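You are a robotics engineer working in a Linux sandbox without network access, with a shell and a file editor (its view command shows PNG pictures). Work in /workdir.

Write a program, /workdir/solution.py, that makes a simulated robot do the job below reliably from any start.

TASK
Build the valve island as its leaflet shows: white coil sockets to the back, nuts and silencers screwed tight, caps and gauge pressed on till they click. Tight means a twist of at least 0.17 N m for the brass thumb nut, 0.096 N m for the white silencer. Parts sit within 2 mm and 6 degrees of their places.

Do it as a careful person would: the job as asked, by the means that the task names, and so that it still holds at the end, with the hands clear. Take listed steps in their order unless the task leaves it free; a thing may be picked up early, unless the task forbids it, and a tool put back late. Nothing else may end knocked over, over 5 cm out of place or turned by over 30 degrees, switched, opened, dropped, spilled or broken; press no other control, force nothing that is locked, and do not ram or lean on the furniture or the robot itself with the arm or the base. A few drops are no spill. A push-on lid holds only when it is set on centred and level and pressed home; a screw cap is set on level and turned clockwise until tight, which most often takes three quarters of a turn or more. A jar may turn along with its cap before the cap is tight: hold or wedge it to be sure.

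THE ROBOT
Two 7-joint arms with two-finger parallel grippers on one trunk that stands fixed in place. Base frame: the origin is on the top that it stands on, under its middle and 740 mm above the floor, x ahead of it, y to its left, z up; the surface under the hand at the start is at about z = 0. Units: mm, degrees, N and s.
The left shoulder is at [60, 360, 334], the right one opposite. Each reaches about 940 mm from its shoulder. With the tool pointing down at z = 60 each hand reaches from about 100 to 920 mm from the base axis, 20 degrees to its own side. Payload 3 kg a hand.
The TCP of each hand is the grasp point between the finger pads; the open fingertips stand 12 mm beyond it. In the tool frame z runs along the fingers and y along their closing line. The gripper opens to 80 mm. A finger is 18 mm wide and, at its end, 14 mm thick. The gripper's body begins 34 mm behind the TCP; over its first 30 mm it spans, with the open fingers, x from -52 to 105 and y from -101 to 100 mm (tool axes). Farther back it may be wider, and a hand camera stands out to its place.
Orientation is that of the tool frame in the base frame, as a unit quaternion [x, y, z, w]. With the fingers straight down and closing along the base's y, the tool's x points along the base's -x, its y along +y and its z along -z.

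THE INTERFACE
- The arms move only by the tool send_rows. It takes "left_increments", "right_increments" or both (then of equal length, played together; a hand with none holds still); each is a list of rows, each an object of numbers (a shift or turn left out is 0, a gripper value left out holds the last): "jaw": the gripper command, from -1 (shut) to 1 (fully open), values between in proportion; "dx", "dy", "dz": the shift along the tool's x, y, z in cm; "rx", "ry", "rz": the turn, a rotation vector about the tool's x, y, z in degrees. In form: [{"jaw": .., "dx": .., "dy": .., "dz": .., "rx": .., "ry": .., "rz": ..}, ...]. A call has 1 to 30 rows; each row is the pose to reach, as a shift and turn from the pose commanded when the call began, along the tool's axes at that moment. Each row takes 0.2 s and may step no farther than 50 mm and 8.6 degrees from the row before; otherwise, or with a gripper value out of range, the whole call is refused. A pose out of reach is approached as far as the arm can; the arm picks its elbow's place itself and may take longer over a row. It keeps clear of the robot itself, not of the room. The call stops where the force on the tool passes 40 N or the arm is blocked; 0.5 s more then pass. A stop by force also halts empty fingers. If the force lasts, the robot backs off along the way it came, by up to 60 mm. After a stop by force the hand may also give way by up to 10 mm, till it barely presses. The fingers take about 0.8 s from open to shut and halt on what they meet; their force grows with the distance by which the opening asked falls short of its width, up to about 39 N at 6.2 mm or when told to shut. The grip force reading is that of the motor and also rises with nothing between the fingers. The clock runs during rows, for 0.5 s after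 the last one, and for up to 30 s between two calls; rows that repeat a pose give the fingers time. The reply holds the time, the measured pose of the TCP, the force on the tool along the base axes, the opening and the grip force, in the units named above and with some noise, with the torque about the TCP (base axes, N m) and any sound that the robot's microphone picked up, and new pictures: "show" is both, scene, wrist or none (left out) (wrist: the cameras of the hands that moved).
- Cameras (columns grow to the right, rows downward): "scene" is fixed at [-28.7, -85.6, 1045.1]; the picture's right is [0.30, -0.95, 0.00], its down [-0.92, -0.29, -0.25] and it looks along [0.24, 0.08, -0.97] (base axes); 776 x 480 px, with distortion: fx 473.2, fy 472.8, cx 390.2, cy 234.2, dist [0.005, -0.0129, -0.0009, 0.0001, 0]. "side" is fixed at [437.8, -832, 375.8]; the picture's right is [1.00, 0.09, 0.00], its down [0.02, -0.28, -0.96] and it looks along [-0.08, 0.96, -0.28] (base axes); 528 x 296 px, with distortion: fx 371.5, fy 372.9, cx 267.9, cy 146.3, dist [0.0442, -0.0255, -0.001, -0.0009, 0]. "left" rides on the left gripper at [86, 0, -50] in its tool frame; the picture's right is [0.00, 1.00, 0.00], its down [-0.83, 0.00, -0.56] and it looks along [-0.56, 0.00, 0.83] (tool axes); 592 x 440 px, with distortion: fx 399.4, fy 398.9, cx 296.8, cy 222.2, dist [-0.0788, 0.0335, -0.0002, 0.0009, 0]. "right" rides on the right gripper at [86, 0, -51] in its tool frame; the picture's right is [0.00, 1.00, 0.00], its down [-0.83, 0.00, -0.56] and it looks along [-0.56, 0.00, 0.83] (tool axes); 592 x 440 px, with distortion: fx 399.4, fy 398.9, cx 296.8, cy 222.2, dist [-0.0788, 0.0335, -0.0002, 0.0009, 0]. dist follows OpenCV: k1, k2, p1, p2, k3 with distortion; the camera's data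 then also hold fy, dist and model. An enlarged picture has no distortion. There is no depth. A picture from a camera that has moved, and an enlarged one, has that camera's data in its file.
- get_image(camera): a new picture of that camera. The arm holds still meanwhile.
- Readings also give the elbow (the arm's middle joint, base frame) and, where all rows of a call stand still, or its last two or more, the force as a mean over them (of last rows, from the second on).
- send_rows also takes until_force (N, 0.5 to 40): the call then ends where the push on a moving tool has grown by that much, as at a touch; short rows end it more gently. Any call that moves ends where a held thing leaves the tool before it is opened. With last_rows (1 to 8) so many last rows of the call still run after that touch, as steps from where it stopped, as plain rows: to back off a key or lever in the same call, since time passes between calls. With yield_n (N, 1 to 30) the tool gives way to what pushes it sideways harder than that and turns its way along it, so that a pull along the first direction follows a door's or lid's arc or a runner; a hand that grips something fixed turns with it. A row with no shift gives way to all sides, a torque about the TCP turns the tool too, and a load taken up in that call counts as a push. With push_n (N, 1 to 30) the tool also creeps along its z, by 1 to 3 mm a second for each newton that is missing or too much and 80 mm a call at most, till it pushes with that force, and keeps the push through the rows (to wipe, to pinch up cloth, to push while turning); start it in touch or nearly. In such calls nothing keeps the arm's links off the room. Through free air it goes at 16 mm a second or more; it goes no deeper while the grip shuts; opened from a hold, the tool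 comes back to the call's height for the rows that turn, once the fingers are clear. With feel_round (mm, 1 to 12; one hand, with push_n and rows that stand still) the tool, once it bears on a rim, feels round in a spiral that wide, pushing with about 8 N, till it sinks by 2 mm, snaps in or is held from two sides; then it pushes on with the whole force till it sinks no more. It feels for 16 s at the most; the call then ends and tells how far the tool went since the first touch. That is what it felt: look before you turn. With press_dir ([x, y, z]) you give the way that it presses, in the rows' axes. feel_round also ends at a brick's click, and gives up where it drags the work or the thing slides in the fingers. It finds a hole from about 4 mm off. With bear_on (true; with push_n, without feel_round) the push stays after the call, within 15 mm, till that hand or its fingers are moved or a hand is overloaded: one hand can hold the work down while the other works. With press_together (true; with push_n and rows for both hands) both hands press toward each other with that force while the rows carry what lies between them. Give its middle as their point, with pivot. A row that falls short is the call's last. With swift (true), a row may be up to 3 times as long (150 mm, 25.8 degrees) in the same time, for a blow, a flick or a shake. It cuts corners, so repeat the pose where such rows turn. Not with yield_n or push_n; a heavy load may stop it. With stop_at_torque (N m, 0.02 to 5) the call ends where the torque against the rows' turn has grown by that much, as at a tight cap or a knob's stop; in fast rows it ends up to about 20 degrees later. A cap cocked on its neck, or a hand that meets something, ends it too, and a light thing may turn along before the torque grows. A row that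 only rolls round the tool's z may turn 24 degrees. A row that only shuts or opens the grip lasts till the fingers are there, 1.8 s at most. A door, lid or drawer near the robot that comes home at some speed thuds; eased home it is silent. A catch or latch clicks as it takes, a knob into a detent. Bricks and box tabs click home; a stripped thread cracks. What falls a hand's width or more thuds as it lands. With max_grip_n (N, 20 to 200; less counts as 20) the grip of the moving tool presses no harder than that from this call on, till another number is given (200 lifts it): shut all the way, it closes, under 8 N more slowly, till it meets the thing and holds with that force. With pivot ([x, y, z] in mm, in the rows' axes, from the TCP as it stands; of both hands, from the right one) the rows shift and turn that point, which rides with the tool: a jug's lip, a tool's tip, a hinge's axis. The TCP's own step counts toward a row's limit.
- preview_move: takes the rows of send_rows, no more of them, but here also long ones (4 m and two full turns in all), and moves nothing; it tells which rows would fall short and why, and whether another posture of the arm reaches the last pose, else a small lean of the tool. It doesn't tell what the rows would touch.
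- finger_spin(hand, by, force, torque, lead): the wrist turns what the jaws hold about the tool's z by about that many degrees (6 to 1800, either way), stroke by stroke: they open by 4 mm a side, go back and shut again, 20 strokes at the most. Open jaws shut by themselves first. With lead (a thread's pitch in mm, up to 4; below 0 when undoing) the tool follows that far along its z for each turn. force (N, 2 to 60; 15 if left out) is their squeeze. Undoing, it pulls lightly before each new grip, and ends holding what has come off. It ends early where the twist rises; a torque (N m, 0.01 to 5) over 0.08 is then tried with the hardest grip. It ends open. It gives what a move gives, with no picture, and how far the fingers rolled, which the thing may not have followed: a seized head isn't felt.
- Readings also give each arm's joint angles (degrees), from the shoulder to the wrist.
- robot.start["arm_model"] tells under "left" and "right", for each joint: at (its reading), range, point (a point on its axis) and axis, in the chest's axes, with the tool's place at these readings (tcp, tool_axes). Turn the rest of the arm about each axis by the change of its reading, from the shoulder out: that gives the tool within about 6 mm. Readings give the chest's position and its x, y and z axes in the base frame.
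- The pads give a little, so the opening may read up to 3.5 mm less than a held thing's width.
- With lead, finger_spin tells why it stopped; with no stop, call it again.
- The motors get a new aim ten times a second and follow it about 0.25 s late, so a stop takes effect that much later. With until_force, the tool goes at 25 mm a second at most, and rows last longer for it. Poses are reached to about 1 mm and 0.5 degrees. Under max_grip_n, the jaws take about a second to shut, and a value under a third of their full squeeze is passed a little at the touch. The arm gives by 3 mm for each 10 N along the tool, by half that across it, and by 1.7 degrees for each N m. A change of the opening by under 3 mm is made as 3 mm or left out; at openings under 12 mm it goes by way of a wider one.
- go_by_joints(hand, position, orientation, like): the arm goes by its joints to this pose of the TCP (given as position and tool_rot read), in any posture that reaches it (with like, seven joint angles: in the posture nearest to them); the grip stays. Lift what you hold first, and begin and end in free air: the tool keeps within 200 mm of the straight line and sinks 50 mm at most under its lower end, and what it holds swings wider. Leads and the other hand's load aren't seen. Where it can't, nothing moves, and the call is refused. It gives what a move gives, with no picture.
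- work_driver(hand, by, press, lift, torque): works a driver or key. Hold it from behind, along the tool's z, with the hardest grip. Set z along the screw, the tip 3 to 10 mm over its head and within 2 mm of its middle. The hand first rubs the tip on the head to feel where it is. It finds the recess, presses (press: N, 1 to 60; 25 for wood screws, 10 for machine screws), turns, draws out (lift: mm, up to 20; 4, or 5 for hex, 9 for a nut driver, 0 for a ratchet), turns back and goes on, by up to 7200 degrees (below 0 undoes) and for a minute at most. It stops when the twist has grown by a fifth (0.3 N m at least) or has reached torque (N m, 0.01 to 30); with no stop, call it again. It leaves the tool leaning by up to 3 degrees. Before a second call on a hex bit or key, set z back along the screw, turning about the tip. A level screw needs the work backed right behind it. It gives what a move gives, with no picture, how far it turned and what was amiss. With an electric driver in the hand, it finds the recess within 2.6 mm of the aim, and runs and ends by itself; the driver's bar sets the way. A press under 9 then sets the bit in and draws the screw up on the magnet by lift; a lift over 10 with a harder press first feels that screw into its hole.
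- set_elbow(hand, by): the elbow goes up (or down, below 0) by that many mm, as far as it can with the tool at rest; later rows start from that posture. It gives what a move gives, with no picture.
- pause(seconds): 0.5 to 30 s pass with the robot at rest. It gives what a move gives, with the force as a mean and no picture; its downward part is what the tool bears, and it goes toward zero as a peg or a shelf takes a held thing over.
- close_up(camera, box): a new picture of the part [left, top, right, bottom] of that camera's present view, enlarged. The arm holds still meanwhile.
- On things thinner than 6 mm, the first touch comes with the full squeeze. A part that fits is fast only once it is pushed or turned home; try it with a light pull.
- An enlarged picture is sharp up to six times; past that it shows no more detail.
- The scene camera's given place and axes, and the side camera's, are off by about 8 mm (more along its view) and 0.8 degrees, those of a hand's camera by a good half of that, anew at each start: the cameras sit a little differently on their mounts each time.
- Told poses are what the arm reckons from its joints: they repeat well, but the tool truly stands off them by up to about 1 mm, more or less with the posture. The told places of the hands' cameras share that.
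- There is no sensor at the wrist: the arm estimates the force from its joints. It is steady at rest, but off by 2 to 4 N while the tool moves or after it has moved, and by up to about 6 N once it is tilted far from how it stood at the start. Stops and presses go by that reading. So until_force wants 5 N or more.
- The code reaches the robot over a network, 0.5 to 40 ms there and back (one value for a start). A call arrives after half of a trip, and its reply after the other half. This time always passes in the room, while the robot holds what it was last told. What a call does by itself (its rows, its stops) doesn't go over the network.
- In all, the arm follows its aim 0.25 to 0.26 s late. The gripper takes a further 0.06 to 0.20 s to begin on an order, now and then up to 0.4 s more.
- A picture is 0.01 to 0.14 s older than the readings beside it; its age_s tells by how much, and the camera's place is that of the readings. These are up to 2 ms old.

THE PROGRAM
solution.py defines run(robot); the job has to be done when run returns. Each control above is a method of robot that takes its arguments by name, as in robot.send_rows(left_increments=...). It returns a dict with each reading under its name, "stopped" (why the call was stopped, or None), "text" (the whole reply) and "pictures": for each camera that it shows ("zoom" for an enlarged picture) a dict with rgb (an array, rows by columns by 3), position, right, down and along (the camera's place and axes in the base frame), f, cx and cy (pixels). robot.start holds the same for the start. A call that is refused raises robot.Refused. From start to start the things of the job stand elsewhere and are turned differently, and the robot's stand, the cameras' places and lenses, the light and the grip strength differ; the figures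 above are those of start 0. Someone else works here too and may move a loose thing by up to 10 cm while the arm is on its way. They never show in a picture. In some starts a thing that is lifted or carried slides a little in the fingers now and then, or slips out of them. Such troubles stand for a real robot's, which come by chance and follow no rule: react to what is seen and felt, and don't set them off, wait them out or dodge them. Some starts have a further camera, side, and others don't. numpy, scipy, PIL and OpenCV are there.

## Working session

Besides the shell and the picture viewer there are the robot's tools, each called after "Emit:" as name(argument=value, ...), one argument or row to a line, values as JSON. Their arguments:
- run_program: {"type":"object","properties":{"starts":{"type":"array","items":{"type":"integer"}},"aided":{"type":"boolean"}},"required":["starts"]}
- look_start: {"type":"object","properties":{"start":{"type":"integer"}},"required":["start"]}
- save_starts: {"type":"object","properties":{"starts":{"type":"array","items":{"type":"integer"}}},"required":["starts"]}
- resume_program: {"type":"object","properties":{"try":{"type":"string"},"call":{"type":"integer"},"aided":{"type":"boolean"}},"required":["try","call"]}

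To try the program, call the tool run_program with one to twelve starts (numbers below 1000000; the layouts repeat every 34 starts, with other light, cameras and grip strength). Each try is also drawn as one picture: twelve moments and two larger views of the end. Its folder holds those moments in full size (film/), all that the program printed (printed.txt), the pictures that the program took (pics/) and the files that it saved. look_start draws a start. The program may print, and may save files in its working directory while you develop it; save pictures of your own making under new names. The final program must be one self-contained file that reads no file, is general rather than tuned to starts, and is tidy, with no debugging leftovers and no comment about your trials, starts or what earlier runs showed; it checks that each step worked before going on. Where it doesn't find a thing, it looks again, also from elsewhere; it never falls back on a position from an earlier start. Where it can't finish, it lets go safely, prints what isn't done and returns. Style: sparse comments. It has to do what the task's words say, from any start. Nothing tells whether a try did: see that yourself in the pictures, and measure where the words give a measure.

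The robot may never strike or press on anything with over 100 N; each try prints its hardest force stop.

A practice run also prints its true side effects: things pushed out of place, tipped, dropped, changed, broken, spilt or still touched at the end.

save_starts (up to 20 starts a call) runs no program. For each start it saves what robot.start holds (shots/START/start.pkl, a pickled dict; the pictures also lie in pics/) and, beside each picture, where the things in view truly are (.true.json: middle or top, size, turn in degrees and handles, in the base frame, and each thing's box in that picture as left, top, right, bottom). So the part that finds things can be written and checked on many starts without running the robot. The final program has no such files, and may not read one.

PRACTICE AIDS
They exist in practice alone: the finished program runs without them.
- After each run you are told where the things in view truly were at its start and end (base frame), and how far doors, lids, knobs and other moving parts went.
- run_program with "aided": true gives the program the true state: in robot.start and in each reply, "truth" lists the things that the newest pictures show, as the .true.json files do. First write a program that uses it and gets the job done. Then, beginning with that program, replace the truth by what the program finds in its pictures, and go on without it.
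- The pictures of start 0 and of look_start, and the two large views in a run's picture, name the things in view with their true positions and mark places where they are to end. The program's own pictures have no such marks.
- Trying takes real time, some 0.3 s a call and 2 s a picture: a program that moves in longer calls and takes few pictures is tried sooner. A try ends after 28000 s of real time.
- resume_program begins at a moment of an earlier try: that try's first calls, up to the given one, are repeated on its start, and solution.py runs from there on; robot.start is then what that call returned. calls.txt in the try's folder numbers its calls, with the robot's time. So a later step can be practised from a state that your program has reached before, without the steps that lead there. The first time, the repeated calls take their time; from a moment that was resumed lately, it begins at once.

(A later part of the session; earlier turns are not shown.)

```bash
cd /workdir; ls; ls runs | tail -20; cat dev/build.py; wc -l src/*.py
```

```text
dev
exp
pics
runs
shots
solution.py
src
start0
tmp
015_start112
015_start114
015_start117
015_start118
015_start119
015_start121
015_start122
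015_start129
016_start137
016_start138
016_start141
016_start142
016_start144
016_start146
016_start147
016_start149
016_start150
016_start151
016_start155
016_start189
import glob,sys
def text(extra=()):
    return ''.join(open(f).read() for f in sorted(glob.glob('/workdir/src/p*.py'))+list(extra))
if __name__=='__main__':
    open('/workdir/solution.py','w').write(text(sys.argv[1:]))
    92 src/p0_head.py
   129 src/p1_kin.py
   124 src/p2_shapes.py
   112 src/p3_parts.py
   330 src/p4_vision.py
   268 src/p5_find.py
   123 src/p6_rig.py
   281 src/p7_room.py
   206 src/p8_survey.py
   361 src/p9_finder.py
   495 src/pa_plan.py
   314 src/pb_work.py
   153 src/pc_job.py
  2988 total
```

```bash
cd /workdir; diff -r tmp/src_016 src
```

```text
diff -r tmp/src_016/p7_room.py src/p7_room.py
38c38
<         self.loads = dict.fromkeys(HANDS)
---
>         self.loads, self.chance = dict.fromkeys(HANDS), np.random.default_rng(0)
201,211c201,203
<         chance, back = np.random.default_rng(0), self.trail[hand][:-5:-1]
<         for attempt in range(45):
<             middle = self.parking[hand] + chance.normal(0, 20, 7) * (attempt > 2)
<             middle[6] = (a[6] + b[6]) / 2
<             if arm.slack(middle) > 5:
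<                 yield ([ends[0], middle, ends[1]], [middle], back[:attempt % 4 + 1] + [middle])[attempt % 3]
<         # Last, free swings are grown at random from both ends till they meet.
<         trees = [[a]], [[b]]
<         for side in (0, 1) * 300:
<             path = trees[side][chance.integers(len(trees[side]))]
<             q = path[-1] + chance.random(7) * (self.parking[hand] - path[-1]) + chance.normal(0, 12, 7)
---
>         chance, parking, trees = self.chance, self.parking[hand], ([[a]], [[b]])
> 
>         def grow(side, path, q):
215a208,220
> 
>         for attempt in range(30):
>             middle = parking + chance.normal(0, 20, 7) * (attempt > 1)
>             middle[6] = (a[6] + b[6]) / 2
>             if arm.slack(middle) > 5:
>                 yield [middle] if attempt % 2 else [ends[0], middle, ends[1]]
>         # Last, free swings are grown from both ends till they meet: back the way the arm came, then at random.
>         yield from grow(1, [b], parking)
>         for q in self.trail[hand][:-25:-1]:
>             yield from grow(0, trees[0][-1], q)
>         for side in (0, 1) * 300:
>             path = trees[side][chance.integers(len(trees[side]))]
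>             yield from grow(side, path, path[-1] + chance.random(7) * (parking - path[-1]) + chance.normal(0, 12, 7))
diff -r tmp/src_016/pa_plan.py src/pa_plan.py
244c244,246
<             q, cost, spare = q[keep], (cost + 8 * np.exp(-np.minimum(middle, last).clip(0) / 12))[keep], spare[keep]
---
>             # A tightly folded arm strays from the axis as it spins a part.
>             cost = cost + 8 * np.exp(-np.minimum(middle, last).clip(0) / 12) + (q[:, 3] - 155).clip(0)
>             q, cost, spare = q[keep], cost[keep], spare[keep]
diff -r tmp/src_016/pc_job.py src/pc_job.py
52c52
<     def spin(self, rig, hand, T, by):
---
>     def spin(self, worker, hand, part, T, by):
54c54
<         start = rig.tool(hand)
---
>         rig, start = worker.rig, worker.rig.tool(hand)
56,57d55
<         if reply["stopped"] and "twist" not in reply["stopped"]:
<             raise Trouble(f"the {self.name} could not be turned ({reply['stopped']})")
59a58,61
>         if reply["stopped"] and "twist" not in reply["stopped"]:
>             part.T = shift(z=height) @ part.T
>             worker.room.update()
>             raise Trouble(f"the {self.name} could not be turned ({reply['stopped']})")
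67c69
<             rolled, tight = self.spin(worker.rig, hand, T, 60 if was_tight else self.stroke)
---
>             rolled, tight = self.spin(worker, hand, part, T, 60 if was_tight else self.stroke)
94c96
<                 rolled, tight = self.spin(rig, hand, T, min(by, self.stroke))
---
>                 rolled, tight = self.spin(worker, hand, part, T, min(by, self.stroke))
```

```bash
cd /workdir/dev; cat t6.py | head -50; (timeout 400 python3 t6.py "[1]" nut | tail -5)
```

```text
"""Whole program on the mock."""
from mock import *
os.makedirs('/workdir/tmp/m',exist_ok=True)
exec(compile(open('/workdir/dev/logwrap.py').read(),'logwrap','exec'))
sharp()
for n in eval(sys.argv[1]):
    d=f'/workdir/tmp/m/{n}';os.makedirs(d,exist_ok=True);os.chdir(d);os.system('rm -f dbg.txt states.pkl')
    import mock;mock._dbg=_dbg;m=Mock(n,sys.argv[2:]);run(m);print(n,'calls',m.n,'pics',m.pics,'t',round(m.t),'hits',m.hits[:8],flush=True)
nut: the nut slipped out of the fingers
wall 199 cpu 197
1 calls 597 pics 92 t 908 hits [(286, 'rows', 'bar', 0), (289, 'rows', 'manifold', 0), (442, 'rows', 'coil', 0), (443, 'rows', 'coil', 0), (459, 'rows', 'coil', 0), (460, 'rows', 'coil', 0), (479, 'rows', 'coil', 0), (480, 'rows', 'coil', 0)]
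```

```bash
cd /workdir; cat src/p0_head.py src/pc_job.py; sed -n 185,260p src/p7_room.py
```

```text
"""Builds the valve island: seals, valves, bar, nuts, coils, caps, silencers, gauge."""
import copy
import itertools
import re
from collections import namedtuple
from contextlib import contextmanager

import cv2
import numpy as np
from scipy.optimize import least_squares
from scipy.spatial import ConvexHull, cKDTree
from scipy.spatial.transform import Rotation

cv2.setNumThreads(1)
HANDS = ("left", "right")
UP = np.array([0.0, 0.0, 1.0])


class Trouble(Exception):
    """A step did not work; the caller may try another way."""


# ---------------------------------------------------------------- poses

def pose(xyz=(0, 0, 0), rot=None):
    T = np.eye(4)
    T[:3, 3] = xyz
    if rot is not None:
        T[:3, :3] = rot
    return T


def shift(x=0.0, y=0.0, z=0.0):
    return pose((x, y, z))


def turn(axis, degrees):
    return pose(rot=Rotation.from_euler(axis, degrees, degrees=True).as_matrix())


def twist(v):
    """Pose from a shift (mm) and a rotation vector (degrees)."""
    return pose(v[:3], Rotation.from_rotvec(np.radians(v[3:6])).as_matrix())


def untwist(T):
    return np.r_[T[:3, 3], np.degrees(Rotation.from_matrix(T[:3, :3]).as_rotvec())]


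def inv(T):
    return pose(-T[:3, :3].T @ T[:3, 3], T[:3, :3].T)


def apply(T, points):
    return np.asarray(points, float) @ T[:3, :3].T + T[:3, 3]


def unit(v):
    return v / np.sqrt((v * v).sum(-1, keepdims=True) + 1e-18)


def wrap(degrees, period=360.0):
    return (degrees + period / 2) % period - period / 2


def yaw_of(T):
    return np.degrees(np.arctan2(T[1, 0], T[0, 0]))


def tilt_of(T):
    return np.degrees(np.arccos(np.clip(T[2, 2], -1, 1)))


def line_yaw(line):
    """The yaw of a tool that closes along this level line."""
    return np.degrees(np.arctan2(-line[0], line[1]))


def alike(A, B, mm, degrees):
    change = untwist(inv(A) @ B)
    return np.linalg.norm(change[:3]) < mm and np.linalg.norm(change[3:]) < degrees


def heading_of(T):
    return np.degrees(np.arctan2(T[1, 2], T[0, 2]))


def other(hand):
    return "left" if hand == "right" else "right"


DOWN = turn("y", 180)


# ---------------------------------------------------------------- the job

class PressFit(Berth):
    fastened = True

    def seat(self, worker, hand, T, stance):
        worker.rig.sounds.clear()
        return worker.peck(hand, T, self.entry, -4, 6) is not None

    def fasten(self, worker, hand, part, T, stance):
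        """Presses till it clicks: first in the grip, then with the shut fingers on its top."""
        rig = worker.rig

        def press(*forces):
            for force in (*forces, None):
                if any(word in sound for sound in rig.sounds for word in ("snap", "click")):
                    rig.sounds.clear()
                    return True
                if force:
                    rig.glide(hand, shift(z=-20) @ rig.tool(hand), step=1.2, until_force=force)
            return False

        part.attached = press(22, 34, 34)
        if not part.attached:
            rig.jaws(hand, stance.opening)
            top = apply(self.T, part.shape.corners)[:, 2].max()
            above = pose((*self.T[:2, 3], top + 34), rig.tool(hand)[:3, :3])
            rig.glide(hand, pose((*T[:2, 3], top + 34), above[:3, :3]), above, step=10)
            rig.jaws(hand, 0)
            worker.lower(hand, shift(z=-24) @ above, force=6)
            part.attached = press(36)
            rig.back_off(hand, above, step=10)
        if not part.attached:
            raise Trouble(f"the {self.name} did not click")


class Thread(Berth):
    """The part drops in as far as loose over its place before the thread takes. It is turned by stroke degrees
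    at a time, in a grip of that squeeze."""

    fastened, pitch = True, 1.0

    def __init__(self, name, T, base, entry, loose, stroke, squeeze, torque):
        super().__init__(name, T, base, entry, 0.0, min(stroke, 90))
        self.loose, self.stroke, self.squeeze, self.torque = loose, stroke, squeeze, torque

    def seat(self, worker, hand, T, stance):
        return worker.peck(hand, T, self.entry, 0, 6) is not None

    def spin(self, worker, hand, part, T, by):
        """Turns the part; gives how far, and whether the twist was reached."""
        rig, start = worker.rig, worker.rig.tool(hand)
        reply = rig.call("finger_spin", hand=hand, by=by, force=self.squeeze, torque=self.torque, lead=self.pitch)
        end = rig.tool(hand)
        height = np.clip((end - T)[2, 3], 0, self.loose + 1)
        if reply["stopped"] and "twist" not in reply["stopped"]:
            part.T = shift(z=height) @ part.T
            worker.room.update()
            raise Trouble(f"the {self.name} could not be turned ({reply['stopped']})")
        rig.glide(hand, pose(T[:3, 3] + height * UP, (start if by <= self.sweep else end)[:3, :3]))
        return reply["fingers rolled"], bool(reply["stopped"])

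    def fasten(self, worker, hand, part, T, stance):
        """Turns till the twist is there twice running."""
        part.attached, turned, was_tight = True, 0.0, False
        while turned < 360 * (self.loose / self.pitch + 3):
            rolled, tight = self.spin(worker, hand, part, T, 60 if was_tight else self.stroke)
            if tight and was_tight:
                return
            turned, was_tight = turned + max(rolled, 30), tight
        raise Trouble(f"the {self.name} does not get tight")


class FirstNut(Thread):
    """Stops just clear of the bar: tightened alone, the nut would tip the bar up over the nearest valve."""

    def fasten(self, worker, hand, part, T, stance):
        rig, bar = worker.rig, None

        def at(height, u=0.0):
            return pose(T[:3, 3] + height * UP + u * self.T[:3, 0], rig.tool(hand)[:3, :3])

        def touch(u):
            rig.glide(hand, at(32, u), step=12)
            height = worker.lower(hand, at(-6, u), force=6, step=1.5)
            rig.back_off(hand, at(32, u), step=12)
            return height

        gap = 0.0 if part.attached else min((rig.tool(hand) - T)[2, 3], self.loose + 0.5) - 1.5
        part.attached = True
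        for _ in range(5):
            by = 360 * (gap - 0.5) / self.pitch
            while by > 30:
                rolled, tight = self.spin(worker, hand, part, T, min(by, self.stroke))
                by = 0 if tight else by - max(rolled, 30)
            rig.jaws(hand, stance.opening)
            rig.glide(hand, at(32), step=12)
            rig.jaws(hand, 0)
            bar = touch(54) if bar is None else bar
            gap = touch(0) - bar - part.shape.corners[:, 2].max()
            if gap < 1.1:
                return
            rig.jaws(hand, stance.opening)
            worker.lower(hand, at(gap), step=5)
        raise Trouble("the nut does not go down its stud")


def leaflet_steps(room):
    island, base = room.island, room.named("manifold")[0]

    def at(u, v, z):
        return island @ shift(u, v, z), base

    valves = dict(zip(("blue valve", "red valve", "block", "green valve"), STATIONS))
    stems = [u for name, u in valves.items() if name != "block"]
    steps = [Berth("seal", *at(u, 0, 0), entry=12, drop=7) for u in STATIONS]
    # The block has no stem to take it by, so it goes in while its neighbours' stems are not yet in the way.
    steps += [Berth(name, *at(valves[name], 0, 5), entry=7) for name in sorted(valves, key="block".__ne__)]
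    steps += [Berth("bar", *at(0, STUDS[0][1], 37), entry=18.5, drop=3)]
    steps += [kind("nut", *at(*STUDS[side], 45), entry=10.5, loose=6.5, stroke=540, squeeze=40, torque=0.24)
              for kind, side in ((FirstNut, 0), (Thread, 1), (Thread, 0))]
    steps += [Berth("coil", *at(u, STEM_BACK, 37), entry=37, drop=3) for u in stems]
    steps += [PressFit("cap", *at(u, STEM_BACK, 65), entry=9, drop=0) for u in stems]
    steps += [Thread("silencer", *at(*port, 0), entry=8, loose=4, stroke=60, squeeze=25, torque=0.135)
              for port in EXHAUSTS]
    return steps + [PressFit("gauge", *at(*GAUGE_PORT, -10), entry=10, drop=0)]


def run(robot):
    room = Room(Rig(robot))
    survey = Survey(room)
    worker, steps = Worker(Finder(survey)), None
    try:
        survey.explore()
        worker.finder.take_stock()
        steps = leaflet_steps(room)
        while steps:
            worker.clear_way(steps)
            if not worker.fit_part(steps[0]):
                break
            steps.pop(0)
    except Trouble as trouble:
        print(f"Stopped: {trouble}")
    try:
        worker.clear_hands()
        for hand in HANDS:
            room.park(hand)
    except Trouble as trouble:
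        print(f"The hands could not be parked: {trouble}")
    if steps is None or steps:
        print("Not done:", "everything" if steps is None else ", ".join(step.name for step in steps))
        spare = self.leeway(hand, q)
        way = np.r_[0, np.linalg.norm(np.diff(self.rig.arms[hand].tools(q)[:, :3, 3], axis=0), axis=1).cumsum()]
        at_ends = np.minimum(spare[:, :1] + 0.1 * way, spare[:, -1:] + 0.1 * (way[-1] - way)) - 1
        return (spare >= np.minimum(0, at_ends)).all()

    def detours(self, hand, a, b):
        """Lists of postures to pass on the way from a to b, the shortest first."""
        arm = self.rig.arms[hand]
        yield []
        ends = [a, b]
        for lift, out in ((40, 0), (90, 0), (170, 0), (40, 60), (120, 110)):
            for i, q in enumerate((a, b)):
                T = arm.tools(q)[0]
                raised = self.follow(hand, q, shift(*out * self.outward(T)[0] + lift * UP) @ T, self.rig.opening(hand))
                ends[i] = ends[i] if raised is None else raised
            yield ends
        chance, parking, trees = self.chance, self.parking[hand], ([[a]], [[b]])

        def grow(side, path, q):
            if arm.slack(q) > 5 and self.leeway(hand, q[None]).min() > 0 and self.is_free(hand, [path[-1], q]):
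                trees[side].append(path + [q])
                way = path + [q] + min(trees[1 - side], key=lambda p: np.abs(p[-1] - q).max())[::-1]
                yield way[-2:0:-1] if side else way[1:-1]

        for attempt in range(30):
            middle = parking + chance.normal(0, 20, 7) * (attempt > 1)
            middle[6] = (a[6] + b[6]) / 2
            if arm.slack(middle) > 5:
                yield [middle] if attempt % 2 else [ends[0], middle, ends[1]]
        # Last, free swings are grown from both ends till they meet: back the way the arm came, then at random.
        yield from grow(1, [b], parking)
        for q in self.trail[hand][:-25:-1]:
            yield from grow(0, trees[0][-1], q)
        for side in (0, 1) * 300:
            path = trees[side][chance.integers(len(trees[side]))]
            yield from grow(side, path, path[-1] + chance.random(7) * (parking - path[-1]) + chance.normal(0, 12, 7))

    def route(self, hand, q):
        """The stops on a free way to the posture q, with none of the hops that have failed."""
        start = self.rig.joints(hand)
        for via in self.detours(hand, start, q):
            legs = [(a, b) for a, b in itertools.pairwise([start, *via, q]) if np.abs(b - a).max() > 0.5]
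            stops = [p for a, b in legs for p in
                     np.linspace(a, b, int(np.abs((b - a) * (1, 1, 1, 1, 0.6, 0.8, 0.3)).max() / 50) + 2)[1:]]
            hops = [np.r_[hop] for hop in itertools.pairwise([start, *stops])]
            if all(np.abs(hop - old).max() > 8 for hop in hops for side, old in self.barred if side == hand) \
                    and self.is_free(hand, [start, *via, q]):
                return stops
        raise Trouble("there is no free way for the arm")

    def hop(self, hand, T, q):
        """One stretch of a way; False if the robot declines it."""
        rig, start = self.rig, self.rig.joints(hand)
        self.barred.append((hand, np.r_[start, q]))
        try:
            reply = rig.swing(hand, T, q)
        except Trouble:
            way = [*rig.arms[hand].tools(np.linspace(start, q, 7)[1:-1]), T]
            if not (alike(T, rig.tool(hand), np.inf, 150) and rig.can_glide(hand, *way)):
                return False
            reply = rig.glide(hand, *way, step=30)
        self.trail[hand].append(start)
        if reply["stopped"] or np.linalg.norm((rig.tool(hand) - T)[:3, 3]) > 8:
            raise Trouble("the arm was stopped on its way")
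        self.barred.pop()
        return True

    def travel(self, hand, q, T=None):
        """Swings the arm through free air to the posture q, which has the tool at T."""
        arm = self.rig.arms[hand]
        for _ in range(6):
            for stop in (stops := self.route(hand, q)):
                if not self.hop(hand, T if T is not None and stop is stops[-1] else arm.tools(stop)[0], stop):
                    break
                if stop is not stops[-1] and np.abs(self.rig.joints(hand) - stop).max() > 20:
                    break
```

```bash
cd /workdir; python3 dev/build.py; cp -r src tmp/src_017; cp solution.py tmp/solution_017.py; awk 'length>120' solution.py | wc -l; python3 -m pyflakes solution.py 2>&1 | head; python3 -c "import ast;ast.parse(open('solution.py').read());print('ok')"; grep -n "open(\|pickle\|_dbg\|truth\|imwrite\|start [0-9]" solution.py | head; grep -n "print(" solution.py; wc -l solution.py
```

```text
0
python3.13: No module named pyflakes
ok
1919:            print(f"Looking for the {name}: {trouble}")
2741:            print(f"The {part.name} may not be quite home.")
2780:                print(f"Putting the {part.name} down: {trouble}")
2805:                print(f"Clearing the way: {trouble}")
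2818:                    print(f"No {berth.name} was found.")
2834:                print(f"{berth.name}: {trouble}")
2980:        print(f"Stopped: {trouble}")
2986:        print(f"The hands could not be parked: {trouble}")
2988:        print("Not done:", "everything" if steps is None else ", ".join(step.name for step in steps))
2988 solution.py
```

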